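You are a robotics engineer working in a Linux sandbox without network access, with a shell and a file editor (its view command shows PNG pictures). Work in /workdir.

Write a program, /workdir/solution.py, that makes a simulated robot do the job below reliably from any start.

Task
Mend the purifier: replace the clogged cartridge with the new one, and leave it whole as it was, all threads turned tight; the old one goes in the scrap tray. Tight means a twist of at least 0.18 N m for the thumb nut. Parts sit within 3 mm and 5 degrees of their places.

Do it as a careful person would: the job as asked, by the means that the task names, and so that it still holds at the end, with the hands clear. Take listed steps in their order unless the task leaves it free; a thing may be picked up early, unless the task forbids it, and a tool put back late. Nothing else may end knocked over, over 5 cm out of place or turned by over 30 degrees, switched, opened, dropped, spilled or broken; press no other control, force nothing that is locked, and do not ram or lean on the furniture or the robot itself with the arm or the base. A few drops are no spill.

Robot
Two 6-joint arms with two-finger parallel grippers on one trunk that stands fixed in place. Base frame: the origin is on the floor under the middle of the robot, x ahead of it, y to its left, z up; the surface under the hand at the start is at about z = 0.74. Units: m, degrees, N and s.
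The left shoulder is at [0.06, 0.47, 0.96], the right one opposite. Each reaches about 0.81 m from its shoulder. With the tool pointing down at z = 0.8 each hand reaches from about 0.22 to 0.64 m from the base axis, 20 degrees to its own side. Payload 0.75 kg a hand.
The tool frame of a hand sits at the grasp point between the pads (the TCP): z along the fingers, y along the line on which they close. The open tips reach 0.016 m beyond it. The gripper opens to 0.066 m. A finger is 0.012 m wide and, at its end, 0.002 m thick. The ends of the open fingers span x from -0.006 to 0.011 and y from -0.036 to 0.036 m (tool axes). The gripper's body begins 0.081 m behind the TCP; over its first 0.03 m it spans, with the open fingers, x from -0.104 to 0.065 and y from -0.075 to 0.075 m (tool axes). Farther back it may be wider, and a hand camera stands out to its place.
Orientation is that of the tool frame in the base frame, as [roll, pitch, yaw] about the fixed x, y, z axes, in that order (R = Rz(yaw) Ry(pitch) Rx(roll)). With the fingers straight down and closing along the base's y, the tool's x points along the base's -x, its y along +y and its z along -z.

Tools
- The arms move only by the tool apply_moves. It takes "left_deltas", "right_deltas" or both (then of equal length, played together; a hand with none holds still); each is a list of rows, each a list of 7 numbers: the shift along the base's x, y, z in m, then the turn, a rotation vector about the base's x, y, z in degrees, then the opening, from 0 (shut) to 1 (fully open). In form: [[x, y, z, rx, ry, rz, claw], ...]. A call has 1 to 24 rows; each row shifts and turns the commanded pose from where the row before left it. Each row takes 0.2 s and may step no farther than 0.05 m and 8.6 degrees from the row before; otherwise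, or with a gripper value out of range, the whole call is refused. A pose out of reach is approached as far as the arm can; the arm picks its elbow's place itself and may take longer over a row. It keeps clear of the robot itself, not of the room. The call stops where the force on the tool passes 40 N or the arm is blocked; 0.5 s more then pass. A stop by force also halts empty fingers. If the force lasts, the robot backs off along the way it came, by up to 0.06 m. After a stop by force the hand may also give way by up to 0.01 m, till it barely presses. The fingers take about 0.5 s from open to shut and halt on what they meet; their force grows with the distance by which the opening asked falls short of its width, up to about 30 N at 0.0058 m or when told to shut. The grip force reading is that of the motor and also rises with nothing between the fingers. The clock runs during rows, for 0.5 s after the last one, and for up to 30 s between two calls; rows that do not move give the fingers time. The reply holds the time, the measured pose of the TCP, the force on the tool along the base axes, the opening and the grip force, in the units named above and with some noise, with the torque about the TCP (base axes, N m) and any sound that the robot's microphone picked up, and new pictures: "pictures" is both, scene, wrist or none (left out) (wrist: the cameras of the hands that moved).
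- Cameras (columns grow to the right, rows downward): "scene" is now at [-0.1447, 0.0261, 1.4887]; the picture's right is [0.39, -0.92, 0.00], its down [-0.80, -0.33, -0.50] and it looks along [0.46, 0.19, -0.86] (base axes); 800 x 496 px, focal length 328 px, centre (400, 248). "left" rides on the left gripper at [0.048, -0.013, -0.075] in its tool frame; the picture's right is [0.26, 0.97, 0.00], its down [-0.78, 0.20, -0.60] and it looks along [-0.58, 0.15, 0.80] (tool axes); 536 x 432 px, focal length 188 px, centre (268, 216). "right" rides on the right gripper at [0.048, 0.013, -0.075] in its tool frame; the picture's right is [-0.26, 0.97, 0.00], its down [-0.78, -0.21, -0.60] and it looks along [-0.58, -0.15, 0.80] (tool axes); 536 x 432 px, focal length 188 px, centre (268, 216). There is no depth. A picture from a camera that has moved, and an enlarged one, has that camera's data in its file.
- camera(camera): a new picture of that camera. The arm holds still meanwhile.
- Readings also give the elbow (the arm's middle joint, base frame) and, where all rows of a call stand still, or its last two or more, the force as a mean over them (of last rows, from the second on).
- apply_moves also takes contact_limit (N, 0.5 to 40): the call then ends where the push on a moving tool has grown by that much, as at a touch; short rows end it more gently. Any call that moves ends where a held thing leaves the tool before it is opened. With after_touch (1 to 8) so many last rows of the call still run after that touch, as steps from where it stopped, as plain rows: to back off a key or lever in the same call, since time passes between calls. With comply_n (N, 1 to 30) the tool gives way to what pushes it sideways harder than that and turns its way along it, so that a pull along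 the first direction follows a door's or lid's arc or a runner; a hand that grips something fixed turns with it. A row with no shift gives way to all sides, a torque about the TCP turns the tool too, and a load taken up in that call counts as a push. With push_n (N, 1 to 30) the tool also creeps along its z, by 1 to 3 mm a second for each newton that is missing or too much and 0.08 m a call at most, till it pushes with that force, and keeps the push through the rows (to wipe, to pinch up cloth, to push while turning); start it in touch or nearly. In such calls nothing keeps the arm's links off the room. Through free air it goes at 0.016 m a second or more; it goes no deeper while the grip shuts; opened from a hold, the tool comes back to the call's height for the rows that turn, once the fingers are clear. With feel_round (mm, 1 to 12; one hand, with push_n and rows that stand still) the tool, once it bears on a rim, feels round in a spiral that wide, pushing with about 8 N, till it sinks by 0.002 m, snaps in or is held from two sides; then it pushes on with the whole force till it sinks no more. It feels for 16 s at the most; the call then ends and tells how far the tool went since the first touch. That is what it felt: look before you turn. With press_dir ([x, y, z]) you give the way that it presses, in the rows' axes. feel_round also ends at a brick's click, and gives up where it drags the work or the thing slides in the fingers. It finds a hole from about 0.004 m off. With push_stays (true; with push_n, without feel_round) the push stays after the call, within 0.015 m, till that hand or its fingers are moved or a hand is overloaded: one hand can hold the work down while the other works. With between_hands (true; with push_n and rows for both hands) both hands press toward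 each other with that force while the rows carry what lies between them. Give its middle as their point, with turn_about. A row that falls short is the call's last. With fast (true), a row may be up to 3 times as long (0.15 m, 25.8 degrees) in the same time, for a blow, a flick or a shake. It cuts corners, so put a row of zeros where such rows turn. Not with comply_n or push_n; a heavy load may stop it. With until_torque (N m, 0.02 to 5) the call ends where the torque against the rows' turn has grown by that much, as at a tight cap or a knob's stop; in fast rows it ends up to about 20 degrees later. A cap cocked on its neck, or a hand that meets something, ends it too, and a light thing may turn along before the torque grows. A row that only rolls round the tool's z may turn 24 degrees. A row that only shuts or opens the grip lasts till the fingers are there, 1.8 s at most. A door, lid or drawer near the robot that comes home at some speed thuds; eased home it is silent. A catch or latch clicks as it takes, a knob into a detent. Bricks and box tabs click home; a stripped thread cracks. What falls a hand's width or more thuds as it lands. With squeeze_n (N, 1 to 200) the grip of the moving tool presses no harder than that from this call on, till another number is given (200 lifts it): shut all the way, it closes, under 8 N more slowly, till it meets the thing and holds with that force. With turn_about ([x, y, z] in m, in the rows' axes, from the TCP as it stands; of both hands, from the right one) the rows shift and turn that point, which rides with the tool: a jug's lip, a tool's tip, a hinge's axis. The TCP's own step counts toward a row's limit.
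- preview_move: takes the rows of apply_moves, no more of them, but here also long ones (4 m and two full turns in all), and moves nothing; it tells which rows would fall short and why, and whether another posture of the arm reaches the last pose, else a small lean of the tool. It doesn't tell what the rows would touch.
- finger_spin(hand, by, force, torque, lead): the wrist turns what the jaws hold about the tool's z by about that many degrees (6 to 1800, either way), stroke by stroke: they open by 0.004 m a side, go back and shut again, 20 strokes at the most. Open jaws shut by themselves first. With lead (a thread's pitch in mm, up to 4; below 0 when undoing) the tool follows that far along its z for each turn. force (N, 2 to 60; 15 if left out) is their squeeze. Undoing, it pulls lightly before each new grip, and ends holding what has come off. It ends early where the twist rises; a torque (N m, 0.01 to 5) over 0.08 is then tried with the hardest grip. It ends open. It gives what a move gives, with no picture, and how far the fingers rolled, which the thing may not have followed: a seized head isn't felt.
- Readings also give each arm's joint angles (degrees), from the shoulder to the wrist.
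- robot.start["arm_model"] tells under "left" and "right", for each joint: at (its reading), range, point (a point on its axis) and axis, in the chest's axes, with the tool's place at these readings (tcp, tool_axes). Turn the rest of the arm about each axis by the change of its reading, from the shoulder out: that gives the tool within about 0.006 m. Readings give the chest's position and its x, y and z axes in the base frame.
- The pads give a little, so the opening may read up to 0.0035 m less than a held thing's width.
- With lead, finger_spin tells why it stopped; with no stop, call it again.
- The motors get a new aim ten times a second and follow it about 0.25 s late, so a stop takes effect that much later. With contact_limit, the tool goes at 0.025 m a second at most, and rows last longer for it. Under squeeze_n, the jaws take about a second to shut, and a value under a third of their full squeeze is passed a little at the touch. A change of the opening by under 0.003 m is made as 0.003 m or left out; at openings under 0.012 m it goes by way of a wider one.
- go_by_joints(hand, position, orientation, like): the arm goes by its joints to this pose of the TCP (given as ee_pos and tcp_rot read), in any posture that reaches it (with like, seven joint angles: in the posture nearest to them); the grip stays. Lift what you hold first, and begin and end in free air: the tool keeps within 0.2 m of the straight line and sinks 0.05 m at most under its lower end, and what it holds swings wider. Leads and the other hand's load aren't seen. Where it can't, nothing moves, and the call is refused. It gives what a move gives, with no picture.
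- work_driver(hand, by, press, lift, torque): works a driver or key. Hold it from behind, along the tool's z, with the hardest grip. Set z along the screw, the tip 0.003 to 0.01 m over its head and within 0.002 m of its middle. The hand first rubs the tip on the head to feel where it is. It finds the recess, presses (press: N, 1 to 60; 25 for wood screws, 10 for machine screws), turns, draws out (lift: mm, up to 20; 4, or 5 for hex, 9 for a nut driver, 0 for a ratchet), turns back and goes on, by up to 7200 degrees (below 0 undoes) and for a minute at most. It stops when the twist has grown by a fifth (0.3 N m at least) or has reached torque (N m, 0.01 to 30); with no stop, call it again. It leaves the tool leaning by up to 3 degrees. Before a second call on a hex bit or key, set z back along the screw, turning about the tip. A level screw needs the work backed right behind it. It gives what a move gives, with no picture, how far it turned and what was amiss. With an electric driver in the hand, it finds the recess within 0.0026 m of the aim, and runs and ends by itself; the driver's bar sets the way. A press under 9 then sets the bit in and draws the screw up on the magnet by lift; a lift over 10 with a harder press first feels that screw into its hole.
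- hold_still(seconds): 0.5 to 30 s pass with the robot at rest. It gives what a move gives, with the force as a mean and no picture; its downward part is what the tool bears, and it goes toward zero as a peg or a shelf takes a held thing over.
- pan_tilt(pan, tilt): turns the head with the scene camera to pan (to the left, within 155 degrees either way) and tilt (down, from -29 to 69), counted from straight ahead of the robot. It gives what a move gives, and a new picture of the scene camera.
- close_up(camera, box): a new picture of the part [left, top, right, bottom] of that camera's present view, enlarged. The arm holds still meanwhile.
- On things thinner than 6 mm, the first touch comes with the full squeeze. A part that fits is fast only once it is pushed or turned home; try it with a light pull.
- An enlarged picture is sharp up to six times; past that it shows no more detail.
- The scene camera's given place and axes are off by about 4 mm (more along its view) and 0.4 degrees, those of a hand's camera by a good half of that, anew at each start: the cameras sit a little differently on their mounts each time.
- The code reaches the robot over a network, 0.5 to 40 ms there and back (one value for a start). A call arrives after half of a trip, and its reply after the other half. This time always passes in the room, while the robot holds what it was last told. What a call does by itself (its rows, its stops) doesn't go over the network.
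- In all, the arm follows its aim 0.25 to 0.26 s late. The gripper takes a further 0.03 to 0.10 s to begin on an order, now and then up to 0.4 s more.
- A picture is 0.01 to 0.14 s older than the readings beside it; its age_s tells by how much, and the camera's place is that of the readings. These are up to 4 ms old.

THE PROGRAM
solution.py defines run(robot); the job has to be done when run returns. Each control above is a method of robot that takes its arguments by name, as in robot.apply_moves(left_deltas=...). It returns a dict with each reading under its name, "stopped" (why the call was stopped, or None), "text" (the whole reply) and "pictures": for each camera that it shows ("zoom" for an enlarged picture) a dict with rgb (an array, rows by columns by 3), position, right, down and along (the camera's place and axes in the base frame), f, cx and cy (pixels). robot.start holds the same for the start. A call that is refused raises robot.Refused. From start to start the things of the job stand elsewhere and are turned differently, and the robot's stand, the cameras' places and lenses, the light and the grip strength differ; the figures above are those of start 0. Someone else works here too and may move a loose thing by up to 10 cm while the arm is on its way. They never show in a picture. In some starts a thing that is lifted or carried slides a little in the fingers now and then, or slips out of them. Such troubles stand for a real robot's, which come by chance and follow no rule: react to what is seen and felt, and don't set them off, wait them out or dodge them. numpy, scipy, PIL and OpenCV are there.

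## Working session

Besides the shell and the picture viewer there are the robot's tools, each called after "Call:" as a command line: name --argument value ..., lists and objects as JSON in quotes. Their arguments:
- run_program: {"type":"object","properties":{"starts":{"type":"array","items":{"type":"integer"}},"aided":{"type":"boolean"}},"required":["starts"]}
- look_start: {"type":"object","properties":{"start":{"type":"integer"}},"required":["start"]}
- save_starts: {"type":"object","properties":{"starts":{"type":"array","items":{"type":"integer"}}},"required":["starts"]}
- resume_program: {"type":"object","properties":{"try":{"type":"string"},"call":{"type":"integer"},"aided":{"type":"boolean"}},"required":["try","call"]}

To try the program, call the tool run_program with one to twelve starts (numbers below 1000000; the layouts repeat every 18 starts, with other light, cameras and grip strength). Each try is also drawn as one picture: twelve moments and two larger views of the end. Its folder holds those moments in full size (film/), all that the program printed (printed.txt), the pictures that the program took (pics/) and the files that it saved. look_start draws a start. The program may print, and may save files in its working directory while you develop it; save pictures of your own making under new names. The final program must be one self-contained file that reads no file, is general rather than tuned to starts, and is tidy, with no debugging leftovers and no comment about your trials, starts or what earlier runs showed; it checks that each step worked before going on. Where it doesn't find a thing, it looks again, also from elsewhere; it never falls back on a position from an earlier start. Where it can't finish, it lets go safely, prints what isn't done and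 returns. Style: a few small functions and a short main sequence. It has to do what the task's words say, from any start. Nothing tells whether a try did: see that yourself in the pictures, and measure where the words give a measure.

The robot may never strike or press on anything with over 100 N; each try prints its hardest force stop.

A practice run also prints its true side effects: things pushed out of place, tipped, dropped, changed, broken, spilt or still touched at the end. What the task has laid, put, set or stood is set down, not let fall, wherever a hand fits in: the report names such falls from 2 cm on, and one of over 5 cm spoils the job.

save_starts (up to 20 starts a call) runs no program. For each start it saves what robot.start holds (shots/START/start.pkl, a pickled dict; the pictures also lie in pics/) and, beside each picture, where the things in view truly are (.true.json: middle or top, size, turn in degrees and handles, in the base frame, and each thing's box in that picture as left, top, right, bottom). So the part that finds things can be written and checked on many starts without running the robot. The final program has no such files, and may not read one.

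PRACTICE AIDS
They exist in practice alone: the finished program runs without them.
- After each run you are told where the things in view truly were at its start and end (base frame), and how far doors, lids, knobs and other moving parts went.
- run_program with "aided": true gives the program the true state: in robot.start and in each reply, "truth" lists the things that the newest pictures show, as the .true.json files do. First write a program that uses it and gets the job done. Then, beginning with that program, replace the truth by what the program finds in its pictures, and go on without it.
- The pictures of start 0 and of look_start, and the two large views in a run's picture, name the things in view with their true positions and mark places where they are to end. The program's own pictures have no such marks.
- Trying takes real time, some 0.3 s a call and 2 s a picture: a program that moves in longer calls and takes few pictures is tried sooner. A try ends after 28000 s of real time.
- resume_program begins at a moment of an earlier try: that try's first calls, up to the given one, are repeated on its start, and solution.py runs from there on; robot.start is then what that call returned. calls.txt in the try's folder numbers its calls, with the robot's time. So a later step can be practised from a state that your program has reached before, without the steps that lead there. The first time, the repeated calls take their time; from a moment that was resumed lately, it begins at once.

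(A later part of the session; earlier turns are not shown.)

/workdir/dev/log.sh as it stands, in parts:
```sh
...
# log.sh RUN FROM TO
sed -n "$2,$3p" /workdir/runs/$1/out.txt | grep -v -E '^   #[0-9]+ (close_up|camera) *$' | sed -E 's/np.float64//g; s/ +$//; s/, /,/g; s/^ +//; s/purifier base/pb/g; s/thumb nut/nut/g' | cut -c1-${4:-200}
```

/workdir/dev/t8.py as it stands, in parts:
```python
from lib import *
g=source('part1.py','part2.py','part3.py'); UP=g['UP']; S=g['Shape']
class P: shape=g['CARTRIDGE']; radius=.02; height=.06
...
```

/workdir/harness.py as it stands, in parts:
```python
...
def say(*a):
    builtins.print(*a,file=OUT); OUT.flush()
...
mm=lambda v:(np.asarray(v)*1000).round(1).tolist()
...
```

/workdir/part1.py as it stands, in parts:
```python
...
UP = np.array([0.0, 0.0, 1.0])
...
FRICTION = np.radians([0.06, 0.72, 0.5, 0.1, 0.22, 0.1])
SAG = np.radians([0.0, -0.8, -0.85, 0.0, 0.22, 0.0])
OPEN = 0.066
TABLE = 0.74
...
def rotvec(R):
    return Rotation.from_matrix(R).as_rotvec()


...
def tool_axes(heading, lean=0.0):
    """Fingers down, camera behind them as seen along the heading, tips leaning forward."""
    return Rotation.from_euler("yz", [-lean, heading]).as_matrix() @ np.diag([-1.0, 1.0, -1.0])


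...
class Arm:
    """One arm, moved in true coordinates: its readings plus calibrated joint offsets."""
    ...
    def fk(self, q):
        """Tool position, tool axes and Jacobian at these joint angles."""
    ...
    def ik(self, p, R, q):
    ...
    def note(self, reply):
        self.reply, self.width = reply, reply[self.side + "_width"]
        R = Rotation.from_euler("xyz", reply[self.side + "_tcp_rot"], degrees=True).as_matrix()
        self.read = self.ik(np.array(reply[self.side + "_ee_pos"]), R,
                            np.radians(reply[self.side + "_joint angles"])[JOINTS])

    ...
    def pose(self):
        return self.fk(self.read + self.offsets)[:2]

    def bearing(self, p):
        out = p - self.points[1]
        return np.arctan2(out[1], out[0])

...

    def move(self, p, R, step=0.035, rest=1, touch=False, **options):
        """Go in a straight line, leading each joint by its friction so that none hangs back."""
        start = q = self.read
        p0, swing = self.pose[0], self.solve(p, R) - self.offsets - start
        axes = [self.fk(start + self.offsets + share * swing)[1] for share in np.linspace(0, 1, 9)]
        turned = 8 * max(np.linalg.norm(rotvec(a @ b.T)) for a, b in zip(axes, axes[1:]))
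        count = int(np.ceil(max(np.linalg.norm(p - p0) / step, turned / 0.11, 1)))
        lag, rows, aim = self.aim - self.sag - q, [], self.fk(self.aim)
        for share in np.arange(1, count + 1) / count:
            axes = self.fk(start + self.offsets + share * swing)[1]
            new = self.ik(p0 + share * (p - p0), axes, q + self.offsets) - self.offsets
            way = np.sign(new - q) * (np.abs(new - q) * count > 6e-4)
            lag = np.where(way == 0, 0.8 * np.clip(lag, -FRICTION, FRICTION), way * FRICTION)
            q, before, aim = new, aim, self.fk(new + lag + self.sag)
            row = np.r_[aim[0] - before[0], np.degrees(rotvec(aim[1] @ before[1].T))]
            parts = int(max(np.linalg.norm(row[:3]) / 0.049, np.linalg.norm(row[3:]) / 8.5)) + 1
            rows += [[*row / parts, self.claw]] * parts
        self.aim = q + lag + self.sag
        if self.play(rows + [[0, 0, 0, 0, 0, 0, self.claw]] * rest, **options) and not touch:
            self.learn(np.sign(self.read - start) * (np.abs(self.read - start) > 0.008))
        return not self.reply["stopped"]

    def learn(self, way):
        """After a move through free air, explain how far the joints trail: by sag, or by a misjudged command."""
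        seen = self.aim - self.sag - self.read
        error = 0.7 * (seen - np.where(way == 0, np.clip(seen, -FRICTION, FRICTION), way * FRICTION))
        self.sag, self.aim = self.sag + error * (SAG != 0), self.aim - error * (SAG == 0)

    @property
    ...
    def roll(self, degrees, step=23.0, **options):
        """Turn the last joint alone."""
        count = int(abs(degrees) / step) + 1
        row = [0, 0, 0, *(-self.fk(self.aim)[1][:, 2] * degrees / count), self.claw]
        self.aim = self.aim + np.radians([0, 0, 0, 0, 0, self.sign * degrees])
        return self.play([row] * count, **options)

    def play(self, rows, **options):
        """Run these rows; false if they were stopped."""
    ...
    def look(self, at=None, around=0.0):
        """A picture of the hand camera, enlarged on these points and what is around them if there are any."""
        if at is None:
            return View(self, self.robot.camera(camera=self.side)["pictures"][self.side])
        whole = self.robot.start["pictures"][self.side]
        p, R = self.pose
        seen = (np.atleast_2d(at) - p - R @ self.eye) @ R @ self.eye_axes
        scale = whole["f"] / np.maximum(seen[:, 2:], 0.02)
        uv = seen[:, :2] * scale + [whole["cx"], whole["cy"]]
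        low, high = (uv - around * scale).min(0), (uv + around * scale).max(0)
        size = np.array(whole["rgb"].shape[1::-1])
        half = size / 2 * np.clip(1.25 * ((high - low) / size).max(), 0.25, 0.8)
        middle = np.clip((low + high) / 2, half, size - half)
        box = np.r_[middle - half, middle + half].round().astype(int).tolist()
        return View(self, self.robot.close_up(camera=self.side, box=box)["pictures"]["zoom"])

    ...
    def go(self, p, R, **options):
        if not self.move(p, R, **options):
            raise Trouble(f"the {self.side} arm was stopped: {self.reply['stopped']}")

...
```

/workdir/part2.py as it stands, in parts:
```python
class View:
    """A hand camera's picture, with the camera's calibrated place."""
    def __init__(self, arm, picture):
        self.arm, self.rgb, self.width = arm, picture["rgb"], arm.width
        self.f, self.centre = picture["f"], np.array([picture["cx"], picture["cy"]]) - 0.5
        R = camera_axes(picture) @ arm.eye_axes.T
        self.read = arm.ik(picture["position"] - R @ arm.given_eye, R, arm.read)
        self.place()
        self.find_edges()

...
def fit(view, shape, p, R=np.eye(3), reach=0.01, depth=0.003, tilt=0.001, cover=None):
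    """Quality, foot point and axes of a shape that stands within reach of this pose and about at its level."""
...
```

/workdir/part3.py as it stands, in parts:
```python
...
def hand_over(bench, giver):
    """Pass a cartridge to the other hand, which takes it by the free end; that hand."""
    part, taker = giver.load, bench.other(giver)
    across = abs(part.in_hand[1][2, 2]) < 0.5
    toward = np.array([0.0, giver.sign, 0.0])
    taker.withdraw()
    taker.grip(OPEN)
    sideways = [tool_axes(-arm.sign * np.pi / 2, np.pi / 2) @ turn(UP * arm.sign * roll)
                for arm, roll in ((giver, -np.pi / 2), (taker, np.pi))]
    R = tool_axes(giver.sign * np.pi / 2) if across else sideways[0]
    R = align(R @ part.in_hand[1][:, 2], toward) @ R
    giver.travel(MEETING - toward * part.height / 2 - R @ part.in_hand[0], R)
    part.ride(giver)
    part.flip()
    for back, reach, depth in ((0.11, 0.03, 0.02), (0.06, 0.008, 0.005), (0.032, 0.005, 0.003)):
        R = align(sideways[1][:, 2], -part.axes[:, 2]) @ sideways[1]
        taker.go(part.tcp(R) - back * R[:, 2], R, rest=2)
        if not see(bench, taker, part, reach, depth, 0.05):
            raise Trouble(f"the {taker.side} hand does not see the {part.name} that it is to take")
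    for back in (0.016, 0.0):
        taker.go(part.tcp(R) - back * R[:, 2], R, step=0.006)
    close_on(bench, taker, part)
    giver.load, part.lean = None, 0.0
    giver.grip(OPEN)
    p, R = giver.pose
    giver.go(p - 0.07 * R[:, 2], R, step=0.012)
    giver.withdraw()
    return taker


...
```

```bash
cd /workdir
python3 - <<'E'
s=open('part1.py').read()
s=s.replace('def move(self, p, R, step=0.035, rest=1, touch=False, **options):','def move(self, p, R, step=0.035, touch=False, **options):')
s=s.replace('''        if self.play(rows + [[0, 0, 0, 0, 0, 0, self.claw]] * rest, **options) and not touch:
            self.learn(np.sign(self.read - start) * (np.abs(self.read - start) > 0.008))''','''        rest = [[0, 0, 0, 0, 0, 0, self.claw]] * (1 + 2 * int(np.abs(swing).max() / count > 0.025))
        if self.play(rows + rest, **options) and not touch:
            self.learn(way * (way * (self.read - start) > THRESH))''')
s=s.replace('''error = 0.7 * (seen''','''error = GAIN * (seen''')
s=s.replace('''        self.sag, self.aim = self.sag + error * (SAG != 0), self.aim - error * (SAG == 0)
''','''        self.sag = self.sag + error

    def trim(self, goal, point=(0, 0, 0)):
        """Bring this point of the tool exactly over the goal, with the two joints that have the least play."""
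        for _ in range(4):
            p, R, J = self.fk(self.read + self.offsets)
            error = (goal - p - R @ point)[:2]
            if np.linalg.norm(error) < 0.0004:
                break
            levers = (J[:3].T + np.cross(J[3:].T, R @ point))[:, :2] * np.array([[1], [0], [0], [0], [1], [0]])
            change = error @ np.linalg.pinv(levers)
            way, start = np.sign(change) * (np.abs(change) * np.linalg.norm(levers, axis=1) > 0.00025), self.read
            before, self.aim = self.fk(self.aim), np.where(way == 0, self.aim, start + change + way * FRICTION + self.sag)
            aim = self.fk(self.aim)
            self.play([[*(aim[0] - before[0]), *np.degrees(rotvec(aim[1] @ before[1].T)), self.claw], [0] * 6 + [self.claw]])
            self.learn(way * (way * (self.read - start) > 0))
''')
s=s.replace("OPEN = 0.066","THRESH, GAIN = 0.002, 0.8\nOPEN = 0.066")
s=s.replace('''            return View(self, self.robot.camera(camera=self.side)["pictures"][self.side])''','''            return View(self, self.robot.camera(camera=self.side)["pictures"][self.side])''')
open('part1.py','w').write(s)
s=open('part2.py').read()
s=s.replace('self.read = arm.ik(picture["position"]','self.read = arm.read = arm.ik(picture["position"]')
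open('part2.py','w').write(s)
s=open('part3.py').read()
s=s.replace(', R, rest=2)',', R)')
open('part3.py','w').write(s)
E
cat > dev/tail011.py <<'E'

def run(robot):
    global THRESH,GAIN
    arm=Arm(robot,'left'); r2=lambda v:np.round(np.degrees(v),2)
    def cone(tag):
        Q=[]
        for d in (-160,80,80,80,80,-160):
            arm.roll(d); Q.append(arm.read.copy())
        say('CONE',tag,r2(np.ptp(Q,0))[:5])
    def sync(p,R):
        r=robot.go_by_joints(hand='left',position=p.tolist(),orientation=Rotation.from_matrix(R).as_euler('xyz',degrees=True).tolist())
        arm.note(r); arm.aim=arm.ik(p,R,arm.read); say('SYNC',r['clock'],mm(arm.pose[0]-p),r2(arm.aim-arm.read),r['text'][-150:].replace('\n','|'))
    P=np.array([.38,.15,1.03]); R=tool_axes(arm.bearing(P))
    arm.go(P,R); cone('start')
    sync(*arm.fk(arm.aim)[:2]); cone('synced')
    arm.play([[0,0,0,0,0,0,1]]*2,push_n=3,press_dir=[0,0,-1]); arm.go(P,R); cone('after push')
    sync(*arm.fk(arm.aim)[:2]); cone('synced')
    sync(P+[0,.05,.05],R); arm.go(P,R); cone('synced far')
    rng=np.random.default_rng(0)
    for THRESH,GAIN in ((0.008,.7),(0.002,.8),(0.001,1.0),(0.002,.5)):
        for P in ([.38,.15,1.08],[.5,.19,1.06],[.31,.3,1.06]):
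            P=np.array(P); R=tool_axes(arm.bearing(P))
            arm.go(P+[.03,.05,0],R); arm.go(P,R); E=[arm.pose[0]-P]
            for dz in (.012,.02,.026):
                arm.go(P-UP*dz,R,step=.006); E.append(arm.pose[0]-P+UP*dz)
            D=[]
            for dz in np.arange(.03,.075,.004):
                arm.go(P-UP*dz,R); D.append((arm.pose[0]-P+UP*dz)@R)
            say('DESC',THRESH,GAIN,P,'first',mm(np.linalg.norm(np.array(E)[:,:2],axis=1)),'rms',mm(np.sqrt(np.mean(np.square(D),0))),'max',mm(np.abs(D).max(0)))
            T=[]
            for k in range(2):
                goal=arm.pose[0]+rng.normal(0,.0015,3); n=robot.n; arm.trim(goal); T.append((robot.n-n,mm(np.linalg.norm((arm.pose[0]-goal)[:2]))))
            say('TRIM',T)
E
cat part1.py part2.py part3.py dev/tail011.py harness.py > solution.py
```

```text
(no output)
```

Call:
run_program --starts '[7,3,4]' --aided true

```text
start 7: the program ran to its end; ended at 346 s after 314 calls; force stops 0; side effects: none; picture: runs/011_start7/film.png
truly, at the start (base frame, m): purifier base middle [0.398, 0.077, 0.811], turned -118.0 degrees; centring ring middle [0.401, 0.084, 0.766], turned -118.0 degrees; centring ring middle [0.401, 0.084, 0.834], turned -118.0 degrees; carbon block middle [0.401, 0.084, 0.849], turned -118.0 degrees; clear housing middle [0.401, 0.084, 0.812], turned -118.0 degrees; housing lid middle [0.401, 0.084, 0.864], turned -118.0 degrees; new cartridge middle [0.453, 0.271, 0.78], turned 61.0 degrees; thumb nut middle [0.401, 0.084, 0.879], turned -118.0 degrees; clogged cartridge middle [0.401, 0.084, 0.8], turned -118.0 degrees; filter scrap top [0.459, -0.314, 0.744], turned -91.0 degrees; scrap tray middle [0.459, -0.314, 0.755], turned -91.0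 degrees; leaflet middle [0.646, -0.208, 0.873], turned -92.0 degrees; parts board middle [0.485, 0.251, 0.752], turned -79.0 degrees
truly, at the end (base frame, m): purifier base middle [0.398, 0.077, 0.811], turned -118.0 degrees; centring ring middle [0.401, 0.084, 0.766], turned -118.0 degrees; centring ring middle [0.401, 0.084, 0.834], turned -118.0 degrees; carbon block middle [0.401, 0.084, 0.849], turned -118.0 degrees; clear housing middle [0.401, 0.084, 0.812], turned -118.0 degrees; housing lid middle [0.401, 0.084, 0.864], turned -118.0 degrees; new cartridge middle [0.453, 0.271, 0.78], turned 61.0 degrees; thumb nut middle [0.401, 0.084, 0.879], turned -118.0 degrees; clogged cartridge middle [0.401, 0.084, 0.8], turned -118.0 degrees; filter scrap top [0.459, -0.314, 0.744], turned -91.0 degrees; parts board middle [0.485, 0.251, 0.752], turned -79.0 degrees; scrap tray middle [0.459, -0.314, 0.755], turned -91.0 degrees; leaflet middle [0.646, -0.208, 0.873], turned -92.0 degrees

start 3: the program ran to its end; ended at 355 s after 313 calls; force stops 0; side effects: none; picture: runs/011_start3/film.png
truly, at the start (base frame, m): purifier base middle [0.336, 0.028, 0.811], turned -55.0 degrees; carbon block middle [0.331, 0.035, 0.849], turned -55.0 degrees; clear housing middle [0.331, 0.035, 0.812], turned -55.0 degrees; housing lid middle [0.331, 0.035, 0.864], turned -55.0 degrees; new cartridge middle [0.32, 0.219, 0.78], turned 138.0 degrees; thumb nut middle [0.331, 0.035, 0.879], turned -55.0 degrees; clogged cartridge middle [0.331, 0.035, 0.8], turned -55.0 degrees; filter scrap top [0.347, -0.356, 0.744], turned -66.0 degrees; parts board middle [0.36, 0.2, 0.752], turned -73.0 degrees; leaflet middle [0.573, -0.287,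 0.873], turned -97.0 degrees; scrap tray middle [0.347, -0.356, 0.755], turned -66.0 degrees
truly, at the end (base frame, m): purifier base middle [0.336, 0.028, 0.811], turned -55.0 degrees; carbon block middle [0.331, 0.035, 0.849], turned -55.0 degrees; clear housing middle [0.331, 0.035, 0.812], turned -55.0 degrees; housing lid middle [0.331, 0.035, 0.864], turned -55.0 degrees; new cartridge middle [0.32, 0.219, 0.78], turned 138.0 degrees; thumb nut middle [0.331, 0.035, 0.879], turned -55.0 degrees; clogged cartridge middle [0.331, 0.035, 0.8], turned -55.0 degrees; filter scrap top [0.347, -0.356, 0.744], turned -66.0 degrees; parts board middle [0.36, 0.2, 0.752], turned -73.0 degrees; leaflet middle [0.573, -0.287, 0.873], turned -97.0 degrees; scrap tray middle [0.347, -0.356, 0.755], turned -66.0 degrees

start 4: the program ran to its end; ended at 354 s after 319 calls; force stops 0; side effects: none; picture: runs/011_start4/film.png
truly, at the start (base frame, m): purifier base middle [0.479, 0.078, 0.811], turned -138.0 degrees; centring ring middle [0.485, 0.083, 0.766], turned -138.0 degrees; centring ring middle [0.485, 0.083, 0.834], turned -138.0 degrees; carbon block middle [0.485, 0.083, 0.849], turned -138.0 degrees; clear housing middle [0.485, 0.083, 0.812], turned -138.0 degrees; housing lid middle [0.485, 0.083, 0.864], turned -138.0 degrees; new cartridge middle [0.512, 0.219, 0.759], turned 82.0 degrees; thumb nut middle [0.485, 0.083, 0.879], turned -138.0 degrees; clogged cartridge middle [0.485, 0.083, 0.8], turned -138.0 degrees; filter scrap top [0.375, -0.314, 0.744], turned -70.0 degrees; scrap tray middle [0.375, -0.314, 0.755], turned -70.0 degrees; parts board middle [0.408, 0.25, 0.752], turned -90.0 degrees; leaflet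 middle [0.625, -0.253, 0.873], turned -82.0 degrees
truly, at the end (base frame, m): purifier base middle [0.479, 0.078, 0.811], turned -138.0 degrees; centring ring middle [0.485, 0.083, 0.766], turned -138.0 degrees; centring ring middle [0.485, 0.083, 0.834], turned -138.0 degrees; carbon block middle [0.485, 0.083, 0.849], turned -138.0 degrees; clear housing middle [0.485, 0.083, 0.812], turned -138.0 degrees; housing lid middle [0.485, 0.083, 0.864], turned -138.0 degrees; new cartridge middle [0.512, 0.219, 0.759], turned 82.0 degrees; thumb nut middle [0.485, 0.083, 0.879], turned -138.0 degrees; clogged cartridge middle [0.485, 0.083, 0.8], turned -138.0 degrees; filter scrap top [0.375, -0.314, 0.744], turned -70.0 degrees; parts board middle [0.408, 0.25, 0.752], turned -90.0 degrees; scrap tray middle [0.375, -0.314, 0.755], turned -70.0 degrees; leaflet middle [0.625, -0.253, 0.873], turned -82.0 degrees
```

```bash
cd /workdir && ls && ls runs | tail -20 && grep -E "^(CONE|SYNC|DESC|TRIM)" runs/011_start*/out.txt | sed 's/runs\/011_//; s/\/out.txt//' | head -150
```

```text
dev
harness.py
mont.py
out.txt
part1.py
part2.py
part3.py
pics
runs
shots
solution.py
start0
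tail.py
009_start1
009_start10
009_start11
009_start2
009_start3
009_start4
009_start5
009_start6
009_start7
009_start8
009_start9
010_start1
010_start2
010_start3
010_start5
010_start6
010_start7
011_start3
011_start4
011_start7
start3:CONE start [0.21 0.13 0.45 0.93 1.05]
start3:SYNC 12.8 [-1.4, 1.5, -9.0] [ 0.06 -0.63 -0.77 -0.1  -0.09 -0.09]  93.7, 51.2]|right_elbow: [0.1401, -0.369, 1.2381]|chest position: [0.0001, 0.0, 0.96]|chest axes: [[1.0, 0.0, 0.0], [0.0, 1.0, 0.0], [0.0, 0.0, 1.0]]
start3:CONE synced [0.05 0.1  0.31 0.49 0.7 ]
start3:CONE after push [0.61 0.61 1.98 1.92 2.75]
start3:SYNC 34.1 [0.1, 1.3, -13.7] [ 0.22 -1.31 -0.63 -0.22 -0.15  0.06] 93.8, 51.2]|right_elbow: [0.1401, -0.3688, 1.2368]|chest position: [0.0001, 0.0, 0.96]|chest axes: [[1.0, 0.0, 0.0], [0.0, 1.0, 0.0], [0.0, 0.0, 1.0]]
start3:CONE synced [0.12 0.14 0.45 0.44 1.02]
start3:SYNC 44.3 [3.3, -2.2, -11.9] [ 0.16 -1.4  -0.31 -0.21  0.59  0.02] 93.8, 51.2]|right_elbow: [0.1401, -0.3688, 1.2368]|chest position: [0.0001, 0.0, 0.96]|chest axes: [[1.0, 0.0, 0.0], [0.0, 1.0, 0.0], [0.0, 0.0, 1.0]]
start3:CONE synced far [0.11 0.28 0.47 0.29 0.53]
start3:DESC 0.008 0.7 [0.38 0.15 1.08] first [2.8, 0.1, 1.4, 1.8] rms [0.4, 0.6, 1.1] max [0.7, 1.3, 2.1]
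start3:TRIM [(0, 0.3), (4, 0.9)]
start3:DESC 0.008 0.7 [0.5  0.19 1.06] first [2.6, 0.1, 0.9, 0.4] rms [0.4, 0.5, 1.1] max [0.9, 1.0, 2.6]
start3:TRIM [(2, 0.4), (2, 0.1)]
start3:DESC 0.008 0.7 [0.31 0.3  1.06] first [0.5, 0.2, 0.6, 0.5] rms [0.5, 0.3, 1.8] max [0.7, 0.5, 3.8]
start3:TRIM [(4, 0.1), (4, 1.1)]
start3:DESC 0.002 0.8 [0.38 0.15 1.08] first [1.6, 1.1, 0.8, 0.8] rms [0.3, 0.3, 1.2] max [0.6, 0.7, 2.9]
start3:TRIM [(3, 0.3), (4, 0.9)]
start3:DESC 0.002 0.8 [0.5  0.19 1.06] first [4.5, 1.5, 1.7, 0.9] rms [0.4, 0.3, 1.5] max [0.9, 0.5, 2.8]
start3:TRIM [(4, 0.1), (4, 0.2)]
start3:DESC 0.002 0.8 [0.31 0.3  1.06] first [0.6, 0.4, 0.4, 0.1] rms [0.5, 0.5, 2.3] max [1.0, 1.0, 3.2]
start3:TRIM [(4, 0.4), (3, 0.4)]
start3:DESC 0.001 1.0 [0.38 0.15 1.08] first [2.3, 1.2, 1.6, 0.7] rms [0.4, 0.5, 0.7] max [0.7, 1.1, 1.4]
start3:TRIM [(3, 0.1), (1, 0.4)]
start3:DESC 0.001 1.0 [0.5  0.19 1.06] first [4.5, 2.6, 1.6, 1.0] rms [0.4, 0.5, 1.2] max [0.7, 0.9, 3.2]
start3:TRIM [(4, 1.1), (4, 0.6)]
start3:DESC 0.001 1.0 [0.31 0.3  1.06] first [2.4, 0.8, 1.4, 1.4] rms [0.7, 0.6, 2.5] max [1.3, 1.1, 3.1]
start3:TRIM [(4, 1.4), (2, 0.2)]
start3:DESC 0.002 0.5 [0.38 0.15 1.08] first [2.8, 0.3, 0.4, 1.0] rms [0.4, 0.7, 0.7] max [0.9, 1.6, 1.4]
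start3:TRIM [(2, 0.4), (2, 0.3)]
start3:DESC 0.002 0.5 [0.5  0.19 1.06] first [2.4, 1.6, 1.1, 0.5] rms [0.6, 0.3, 1.7] max [1.4, 0.5, 3.6]
start3:TRIM [(4, 0.6), (4, 0.8)]
start3:DESC 0.002 0.5 [0.31 0.3  1.06] first [1.1, 0.4, 1.1, 1.1] rms [0.3, 0.7, 1.5] max [0.7, 1.3, 3.5]
start3:TRIM [(2, 0.3), (2, 0.3)]
start4:CONE start [0.25 0.52 0.94 0.67 1.35]
start4:SYNC 12.7 [-0.2, 0.9, -9.0] [ 0.06 -0.81 -0.48  0.   -0.04 -0.1 ] , 53.0]|right_elbow: [0.1622, -0.3328, 1.213]|chest position: [0.0001, 0.0002, 0.9602]|chest axes: [[1.0, 0.0, 0.0], [0.0, 1.0, 0.0], [0.0, 0.0, 1.0]]
start4:CONE synced [0.07 0.07 0.12 0.26 0.47]
start4:CONE after push [0.49 0.26 1.16 1.08 1.6 ]
start4:SYNC 33.9 [-1.2, -0.6, -13.6] [-0.19 -1.37 -0.54  0.06 -0.15 -0.11] , 53.0]|right_elbow: [0.1621, -0.3331, 1.213]|chest position: [0.0001, 0.0002, 0.9602]|chest axes: [[1.0, 0.0, 0.0], [0.0, 1.0, 0.0], [0.0, 0.0, 1.0]]
start4:CONE synced [0.13 0.09 0.16 0.17 0.49]
start4:SYNC 43.8 [3.1, -2.8, -13.1] [-0.03 -1.71 -0.1   0.02  0.31 -0.35]  53.0]|right_elbow: [0.1621, -0.3329, 1.2141]|chest position: [0.0001, 0.0002, 0.9602]|chest axes: [[1.0, 0.0, 0.0], [0.0, 1.0, 0.0], [0.0, 0.0, 1.0]]
start4:CONE synced far [0.07 0.2  0.22 0.35 0.8 ]
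start4:DESC 0.008 0.7 [0.38 0.15 1.08] first [2.4, 0.6, 0.9, 0.7] rms [0.4, 0.4, 1.2] max [1.0, 0.8, 2.4]
start4:TRIM [(0, 0.3), (3, 0.2)]
start4:DESC 0.008 0.7 [0.5  0.19 1.06] first [1.5, 0.9, 1.3, 0.9] rms [0.5, 0.4, 1.0] max [0.8, 0.8, 1.9]
start4:TRIM [(4, 0.5), (4, 1.7)]
start4:DESC 0.008 0.7 [0.31 0.3  1.06] first [0.8, 1.6, 1.7, 1.9] rms [0.5, 0.4, 0.7] max [1.1, 0.7, 1.1]
start4:TRIM [(4, 0.3), (4, 0.6)]
start4:DESC 0.002 0.8 [0.38 0.15 1.08] first [0.8, 0.6, 0.7, 0.1] rms [0.2, 0.5, 0.6] max [0.7, 0.8, 1.5]
start4:TRIM [(4, 0.4), (4, 0.4)]
start4:DESC 0.002 0.8 [0.5  0.19 1.06] first [3.4, 1.6, 1.4, 0.6] rms [0.4, 0.3, 1.6] max [0.6, 0.5, 3.2]
start4:TRIM [(4, 0.7), (4, 0.9)]
start4:DESC 0.002 0.8 [0.31 0.3  1.06] first [0.7, 1.1, 1.6, 0.7] rms [0.5, 0.3, 1.7] max [1.2, 0.8, 3.6]
start4:TRIM [(4, 0.3), (4, 0.6)]
start4:DESC 0.001 1.0 [0.38 0.15 1.08] first [1.0, 1.1, 0.6, 0.3] rms [0.4, 0.7, 1.2] max [0.7, 1.3, 2.5]
start4:TRIM [(3, 0.4), (4, 0.3)]
start4:DESC 0.001 1.0 [0.5  0.19 1.06] first [4.3, 4.2, 1.0, 1.8] rms [0.5, 0.6, 1.3] max [1.2, 1.1, 2.5]
start4:TRIM [(4, 1.0), (4, 0.6)]
start4:DESC 0.001 1.0 [0.31 0.3  1.06] first [1.8, 1.0, 0.2, 0.3] rms [0.4, 0.4, 1.7] max [0.9, 0.8, 3.1]
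start4:TRIM [(2, 0.2), (4, 0.1)]
start4:DESC 0.002 0.5 [0.38 0.15 1.08] first [2.8, 1.6, 1.4, 0.4] rms [0.4, 0.6, 1.2] max [0.6, 0.9, 2.5]
start4:TRIM [(1, 0.3), (1, 0.2)]
start4:DESC 0.002 0.5 [0.5  0.19 1.06] first [2.8, 0.2, 0.9, 1.1] rms [0.5, 0.4, 0.8] max [1.0, 0.8, 1.6]
start4:TRIM [(4, 0.4), (1, 0.3)]
start4:DESC 0.002 0.5 [0.31 0.3  1.06] first [2.0, 1.7, 1.0, 0.2] rms [0.4, 0.5, 1.3] max [1.2, 0.9, 2.1]
start4:TRIM [(4, 1.1), (3, 0.3)]
start7:CONE start [0.3  0.25 0.6  0.96 1.43]
start7:SYNC 12.6 [-0.6, 1.1, -10.1] [ 0.05 -0.85 -0.63  0.   -0.05 -0.06]  51.5]|right_elbow: [0.1441, -0.363, 1.234]|chest position: [-0.0002, -0.0002, 0.9602]|chest axes: [[1.0, 0.0, 0.0], [0.0, 1.0, 0.0], [0.0, 0.0, 1.0]]
start7:CONE synced [0.09 0.03 0.46 0.4  0.81]
start7:CONE after push [0.79 0.36 1.98 2.14 2.85]
start7:SYNC 33.6 [-1.0, 0.3, -13.9] [-0.1  -1.25 -0.78  0.08 -0.01 -0.23]  51.5]|right_elbow: [0.1441, -0.363, 1.234]|chest position: [-0.0002, -0.0002, 0.9602]|chest axes: [[1.0, 0.0, 0.0], [0.0, 1.0, 0.0], [0.0, 0.0, 1.0]]
start7:CONE synced [0.14 0.18 0.33 0.4  0.91]
start7:SYNC 43.5 [3.0, -2.7, -12.0] [-0.07 -1.55 -0.12  0.1   0.37 -0.42]  51.5]|right_elbow: [0.1441, -0.363, 1.234]|chest position: [-0.0002, -0.0002, 0.9602]|chest axes: [[1.0, 0.0, 0.0], [0.0, 1.0, 0.0], [0.0, 0.0, 1.0]]
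start7:CONE synced far [0.04 0.12 0.11 0.32 0.67]
start7:DESC 0.008 0.7 [0.38 0.15 1.08] first [1.1, 0.4, 0.9, 0.8] rms [0.3, 0.5, 1.1] max [0.6, 0.8, 2.4]
start7:TRIM [(0, 0.3), (2, 0.3)]
start7:DESC 0.008 0.7 [0.5  0.19 1.06] first [4.2, 0.9, 1.2, 0.1] rms [0.4, 0.5, 1.4] max [0.8, 0.9, 2.5]
start7:TRIM [(2, 0.3), (1, 0.3)]
start7:DESC 0.008 0.7 [0.31 0.3  1.06] first [0.5, 0.8, 0.1, 0.4] rms [0.4, 0.5, 0.7] max [0.7, 1.4, 1.2]
start7:TRIM [(4, 0.8), (2, 0.3)]
start7:DESC 0.002 0.8 [0.38 0.15 1.08] first [1.1, 0.4, 0.5, 0.6] rms [0.3, 0.3, 1.1] max [0.7, 0.5, 2.6]
start7:TRIM [(4, 0.9), (4, 0.8)]
start7:DESC 0.002 0.8 [0.5  0.19 1.06] first [2.3, 0.8, 0.4, 0.4] rms [0.4, 0.4, 1.0] max [0.9, 0.7, 2.3]
start7:TRIM [(3, 0.3), (4, 0.6)]
start7:DESC 0.002 0.8 [0.31 0.3  1.06] first [0.7, 0.3, 1.7, 0.1] rms [0.4, 0.4, 0.4] max [0.8, 0.6, 0.9]
start7:TRIM [(4, 1.4), (4, 0.3)]
start7:DESC 0.001 1.0 [0.38 0.15 1.08] first [1.7, 0.8, 1.0, 0.3] rms [0.4, 0.5, 0.9] max [0.9, 1.2, 1.5]
start7:TRIM [(2, 0.2), (1, 0.3)]
start7:DESC 0.001 1.0 [0.5  0.19 1.06] first [3.0, 1.0, 0.1, 0.6] rms [0.6, 0.6, 1.1] max [1.2, 1.3, 1.9]
start7:TRIM [(4, 0.5), (2, 0.2)]
start7:DESC 0.001 1.0 [0.31 0.3  1.06] first [1.8, 0.6, 1.3, 1.1] rms [0.6, 0.6, 1.8] max [1.2, 1.4, 3.0]
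start7:TRIM [(4, 0.5), (4, 0.7)]
start7:DESC 0.002 0.5 [0.38 0.15 1.08] first [1.4, 0.9, 0.7, 0.4] rms [0.3, 0.7, 0.6] max [0.6, 2.1, 1.2]
start7:TRIM [(4, 0.4), (4, 0.5)]
start7:DESC 0.002 0.5 [0.5  0.19 1.06] first [2.8, 0.4, 0.3, 0.2] rms [0.3, 0.7, 1.3] max [0.6, 1.1, 2.5]
start7:TRIM [(4, 1.2), (4, 1.3)]
start7:DESC 0.002 0.5 [0.31 0.3  1.06] first [1.0, 0.5, 0.4, 0.4] rms [0.4, 0.4, 0.9] max [0.6, 0.5, 1.9]
start7:TRIM [(4, 0.7), (2, 0.3)]
```

```bash
cd /workdir && cat part1.py && cat dev/tail011.py
```

```text
"""Replace the clogged cartridge of a water purifier, guided by the hand cameras."""
import copy
import itertools

import cv2
import numpy as np
from scipy import ndimage
from scipy.optimize import least_squares
from scipy.spatial import ConvexHull
from scipy.spatial.transform import Rotation

UP = np.array([0.0, 0.0, 1.0])
JOINTS = [0, 1, 3, 4, 5, 6]
FRICTION = np.radians([0.06, 0.72, 0.5, 0.1, 0.22, 0.1])
SAG = np.radians([0.0, -0.8, -0.85, 0.0, 0.22, 0.0])
THRESH, GAIN = 0.002, 0.8
OPEN = 0.066
TABLE = 0.74
ROD = 0.142


class Trouble(Exception):
    """A step did not work."""


def unit(v):
    return v / np.linalg.norm(v, axis=-1, keepdims=True)


def turn(rotvec):
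    return Rotation.from_rotvec(rotvec).as_matrix()


def rotvec(R):
    return Rotation.from_matrix(R).as_rotvec()


def align(a, b):
    """The least turn that brings direction a onto direction b."""
    normal = np.cross(a, b)
    return turn(unit(normal + 1e-12) * np.arctan2(np.linalg.norm(normal), a @ b))


def tool_axes(heading, lean=0.0):
    """Fingers down, camera behind them as seen along the heading, tips leaning forward."""
    return Rotation.from_euler("yz", [-lean, heading]).as_matrix() @ np.diag([-1.0, 1.0, -1.0])


def camera_axes(picture):
    return turn(rotvec(np.stack([picture["right"], picture["down"], picture["along"]], 1)))


class Arm:
    """One arm, moved in true coordinates: its readings plus calibrated joint offsets."""

    def __init__(self, robot, side):
        self.robot, self.side = robot, side
        self.sign = 1 if side == "left" else -1
        model, chest = robot.start["arm_model"][side], np.array(robot.start["chest position"])
        self.axes = unit(np.array(model["axis"])[JOINTS])
        self.points = np.array(model["point"])[JOINTS] + chest
        self.home = np.radians(model["at"])[JOINTS]
        self.limits = np.radians(model["range"])[JOINTS]
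        self.home_pose = np.array(model["tcp"]) + chest, turn(rotvec(np.array(model["tool_axes"]).T))
        self.offsets, self.claw, self.load = np.zeros(6), 1.0, None
        self.note(robot.start)
        self.aim, self.sag = self.read + SAG, SAG
        p, R = self.fk(self.read)[:2]
        picture = robot.start["pictures"][side]
        self.given_eye, self.eye_axes = (picture["position"] - p) @ R, R.T @ camera_axes(picture)
        self.eye = self.given_eye

    def fk(self, q):
        """Tool position, tool axes and Jacobian at these joint angles."""
        R, t, axes, points = np.eye(3), np.zeros(3), [], []
        for axis, point, r in zip(self.axes, self.points, turn(self.axes * (q - self.home)[:, None])):
            axes.append(R @ axis)
            points.append(R @ point + t)
            R, t = R @ r, t + R @ (point - r @ point)
        p = R @ self.home_pose[0] + t
        return p, R @ self.home_pose[1], np.r_[np.cross(axes, p - np.array(points)).T, np.transpose(axes)]

    def ik(self, p, R, q):
        for _ in range(40):
            here, axes, J = self.fk(q)
            step = np.linalg.solve(J.T @ J + 2e-5 * np.eye(6), J.T @ np.r_[p - here, rotvec(R @ axes.T)])
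            q = q + step / max(1.0, np.abs(step).max() / 0.3)
            q[2] = max(q[2], np.radians(6))
            if np.abs(step).max() < 1e-5:
                break
        return q

    def note(self, reply):
        self.reply, self.width = reply, reply[self.side + "_width"]
        R = Rotation.from_euler("xyz", reply[self.side + "_tcp_rot"], degrees=True).as_matrix()
        self.read = self.ik(np.array(reply[self.side + "_ee_pos"]), R,
                            np.radians(reply[self.side + "_joint angles"])[JOINTS])

    @property
    def pose(self):
        return self.fk(self.read + self.offsets)[:2]

    def bearing(self, p):
        out = p - self.points[1]
        return np.arctan2(out[1], out[0])

    def spare_reach(self, p, R):
        """How much farther the wrist could go before the elbow is too straight to steer well."""
        return 0.59 - np.linalg.norm(p - 0.2 * R[..., 2] - self.points[1], axis=-1)

    def solve(self, p, R):
        """Joint angles for this pose, with the wrist unflipped and its roll in range."""
        q = np.array([-self.sign * self.bearing(p - 0.2 * R[:, 2]), 0.3, 1.4, 1.6 * (R[2, 2] > -0.5), 1.4, 0.0])
        axes = self.fk(q)[1]
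        q[5] = -self.sign * np.arctan2(R[:, 0] @ axes[:, 1], R[:, 0] @ axes[:, 0])
        q = self.ik(p, R, q)
        q[5] = (q[5] + np.pi) % (2 * np.pi) - np.pi
        return q

    def move(self, p, R, step=0.035, touch=False, **options):
        """Go in a straight line, leading each joint by its friction so that none hangs back."""
        start = q = self.read
        p0, swing = self.pose[0], self.solve(p, R) - self.offsets - start
        axes = [self.fk(start + self.offsets + share * swing)[1] for share in np.linspace(0, 1, 9)]
        turned = 8 * max(np.linalg.norm(rotvec(a @ b.T)) for a, b in zip(axes, axes[1:]))
        count = int(np.ceil(max(np.linalg.norm(p - p0) / step, turned / 0.11, 1)))
        lag, rows, aim = self.aim - self.sag - q, [], self.fk(self.aim)
        for share in np.arange(1, count + 1) / count:
            axes = self.fk(start + self.offsets + share * swing)[1]
            new = self.ik(p0 + share * (p - p0), axes, q + self.offsets) - self.offsets
            way = np.sign(new - q) * (np.abs(new - q) * count > 6e-4)
            lag = np.where(way == 0, 0.8 * np.clip(lag, -FRICTION, FRICTION), way * FRICTION)
            q, before, aim = new, aim, self.fk(new + lag + self.sag)
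            row = np.r_[aim[0] - before[0], np.degrees(rotvec(aim[1] @ before[1].T))]
            parts = int(max(np.linalg.norm(row[:3]) / 0.049, np.linalg.norm(row[3:]) / 8.5)) + 1
            rows += [[*row / parts, self.claw]] * parts
        self.aim = q + lag + self.sag
        rest = [[0, 0, 0, 0, 0, 0, self.claw]] * (1 + 2 * int(np.abs(swing).max() / count > 0.025))
        if self.play(rows + rest, **options) and not touch:
            self.learn(way * (way * (self.read - start) > THRESH))
        return not self.reply["stopped"]

    def learn(self, way):
        """After a move through free air, explain how far the joints trail: by sag, or by a misjudged command."""
        seen = self.aim - self.sag - self.read
        error = GAIN * (seen - np.where(way == 0, np.clip(seen, -FRICTION, FRICTION), way * FRICTION))
        self.sag = self.sag + error

    def trim(self, goal, point=(0, 0, 0)):
        """Bring this point of the tool exactly over the goal, with the two joints that have the least play."""
        for _ in range(4):
            p, R, J = self.fk(self.read + self.offsets)
            error = (goal - p - R @ point)[:2]
            if np.linalg.norm(error) < 0.0004:
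                break
            levers = (J[:3].T + np.cross(J[3:].T, R @ point))[:, :2] * np.array([[1], [0], [0], [0], [1], [0]])
            change = error @ np.linalg.pinv(levers)
            way, start = np.sign(change) * (np.abs(change) * np.linalg.norm(levers, axis=1) > 0.00025), self.read
            before, self.aim = self.fk(self.aim), np.where(way == 0, self.aim, start + change + way * FRICTION + self.sag)
            aim = self.fk(self.aim)
            self.play([[*(aim[0] - before[0]), *np.degrees(rotvec(aim[1] @ before[1].T)), self.claw], [0] * 6 + [self.claw]])
            self.learn(way * (way * (self.read - start) > 0))

    @property
    def twist(self):
        """The wrist's roll in degrees, anticlockwise as seen from behind the hand."""
        return self.sign * np.degrees(self.read[5])

    def roll(self, degrees, step=23.0, **options):
        """Turn the last joint alone."""
        count = int(abs(degrees) / step) + 1
        row = [0, 0, 0, *(-self.fk(self.aim)[1][:, 2] * degrees / count), self.claw]
        self.aim = self.aim + np.radians([0, 0, 0, 0, 0, self.sign * degrees])
        return self.play([row] * count, **options)

    def play(self, rows, **options):
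        """Run these rows; false if they were stopped."""
        for first in range(0, len(rows), 24):
            some = np.array(rows[first:first + 24], float).tolist()
            self.note(self.robot.apply_moves(**{self.side + "_deltas": some}, **options))
            if self.reply["stopped"] or "push_n" in options:
                self.aim = self.read + self.sag
            if self.load and self.width < self.load.width - 0.006:
                raise Trouble(f"the {self.load.name} slipped out of the fingers")
            if self.reply["stopped"]:
                return False
        return True

    def settle(self, p, R, within=0.001, tries=5):
        """Move, and correct until the readings say that the tool is there."""
        for _ in range(tries):
            self.move(p, R)
            if np.linalg.norm((self.pose[0] - p) @ R * [1, 1, 0.35]) < within:
                return True
        return False

    def grip(self, width, **options):
        self.claw = float(np.clip(width / OPEN, 0, 1))
        self.play([[0, 0, 0, 0, 0, 0, self.claw]], **options)

    def look(self, at=None, around=0.0):
        """A picture of the hand camera, enlarged on these points and what is around them if there are any."""
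        if at is None:
            return View(self, self.robot.camera(camera=self.side)["pictures"][self.side])
        whole = self.robot.start["pictures"][self.side]
        p, R = self.pose
        seen = (np.atleast_2d(at) - p - R @ self.eye) @ R @ self.eye_axes
        scale = whole["f"] / np.maximum(seen[:, 2:], 0.02)
        uv = seen[:, :2] * scale + [whole["cx"], whole["cy"]]
        low, high = (uv - around * scale).min(0), (uv + around * scale).max(0)
        size = np.array(whole["rgb"].shape[1::-1])
        half = size / 2 * np.clip(1.25 * ((high - low) / size).max(), 0.25, 0.8)
        middle = np.clip((low + high) / 2, half, size - half)
        box = np.r_[middle - half, middle + half].round().astype(int).tolist()
        return View(self, self.robot.close_up(camera=self.side, box=box)["pictures"]["zoom"])

    def travel(self, p, R):
        """Rise above all that stands on the table, go across and come down to this pose."""
        here, axes = self.pose
        height = TABLE + 0.165 + (max(self.load.in_hand[0][2], 0.018) if self.load else 0.018)
        for spot, tool in ((here, axes), (p, R)):
            if spot[2] < height - 0.005 and np.linalg.norm((p - here)[:2]) > 0.015:
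                self.go(self.within_reach(np.r_[spot[:2], height], tool), tool)
        self.go(p, R)

    def within_reach(self, p, R):
        inward = unit((self.points[1] - p) * [1, 1, 0])
        while self.spare_reach(p, R) < 0:
            p = p + 0.002 * inward
        return p

    def go(self, p, R, **options):
        if not self.move(p, R, **options):
            raise Trouble(f"the {self.side} arm was stopped: {self.reply['stopped']}")

    def withdraw(self):
        self.travel(np.array([0.28, 0.34 * self.sign, 1.06]), tool_axes(0))

def run(robot):
    global THRESH,GAIN
    arm=Arm(robot,'left'); r2=lambda v:np.round(np.degrees(v),2)
    def cone(tag):
        Q=[]
        for d in (-160,80,80,80,80,-160):
            arm.roll(d); Q.append(arm.read.copy())
        say('CONE',tag,r2(np.ptp(Q,0))[:5])
    def sync(p,R):
        r=robot.go_by_joints(hand='left',position=p.tolist(),orientation=Rotation.from_matrix(R).as_euler('xyz',degrees=True).tolist())
        arm.note(r); arm.aim=arm.ik(p,R,arm.read); say('SYNC',r['clock'],mm(arm.pose[0]-p),r2(arm.aim-arm.read),r['text'][-150:].replace('\n','|'))
    P=np.array([.38,.15,1.03]); R=tool_axes(arm.bearing(P))
    arm.go(P,R); cone('start')
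    sync(*arm.fk(arm.aim)[:2]); cone('synced')
    arm.play([[0,0,0,0,0,0,1]]*2,push_n=3,press_dir=[0,0,-1]); arm.go(P,R); cone('after push')
    sync(*arm.fk(arm.aim)[:2]); cone('synced')
    sync(P+[0,.05,.05],R); arm.go(P,R); cone('synced far')
    rng=np.random.default_rng(0)
    for THRESH,GAIN in ((0.008,.7),(0.002,.8),(0.001,1.0),(0.002,.5)):
        for P in ([.38,.15,1.08],[.5,.19,1.06],[.31,.3,1.06]):
            P=np.array(P); R=tool_axes(arm.bearing(P))
            arm.go(P+[.03,.05,0],R); arm.go(P,R); E=[arm.pose[0]-P]
            for dz in (.012,.02,.026):
                arm.go(P-UP*dz,R,step=.006); E.append(arm.pose[0]-P+UP*dz)
            D=[]
            for dz in np.arange(.03,.075,.004):
                arm.go(P-UP*dz,R); D.append((arm.pose[0]-P+UP*dz)@R)
            say('DESC',THRESH,GAIN,P,'first',mm(np.linalg.norm(np.array(E)[:,:2],axis=1)),'rms',mm(np.sqrt(np.mean(np.square(D),0))),'max',mm(np.abs(D).max(0)))
            T=[]
            for k in range(2):
                goal=arm.pose[0]+rng.normal(0,.0015,3); n=robot.n; arm.trim(goal); T.append((robot.n-n,mm(np.linalg.norm((arm.pose[0]-goal)[:2]))))
            say('TRIM',T)
```

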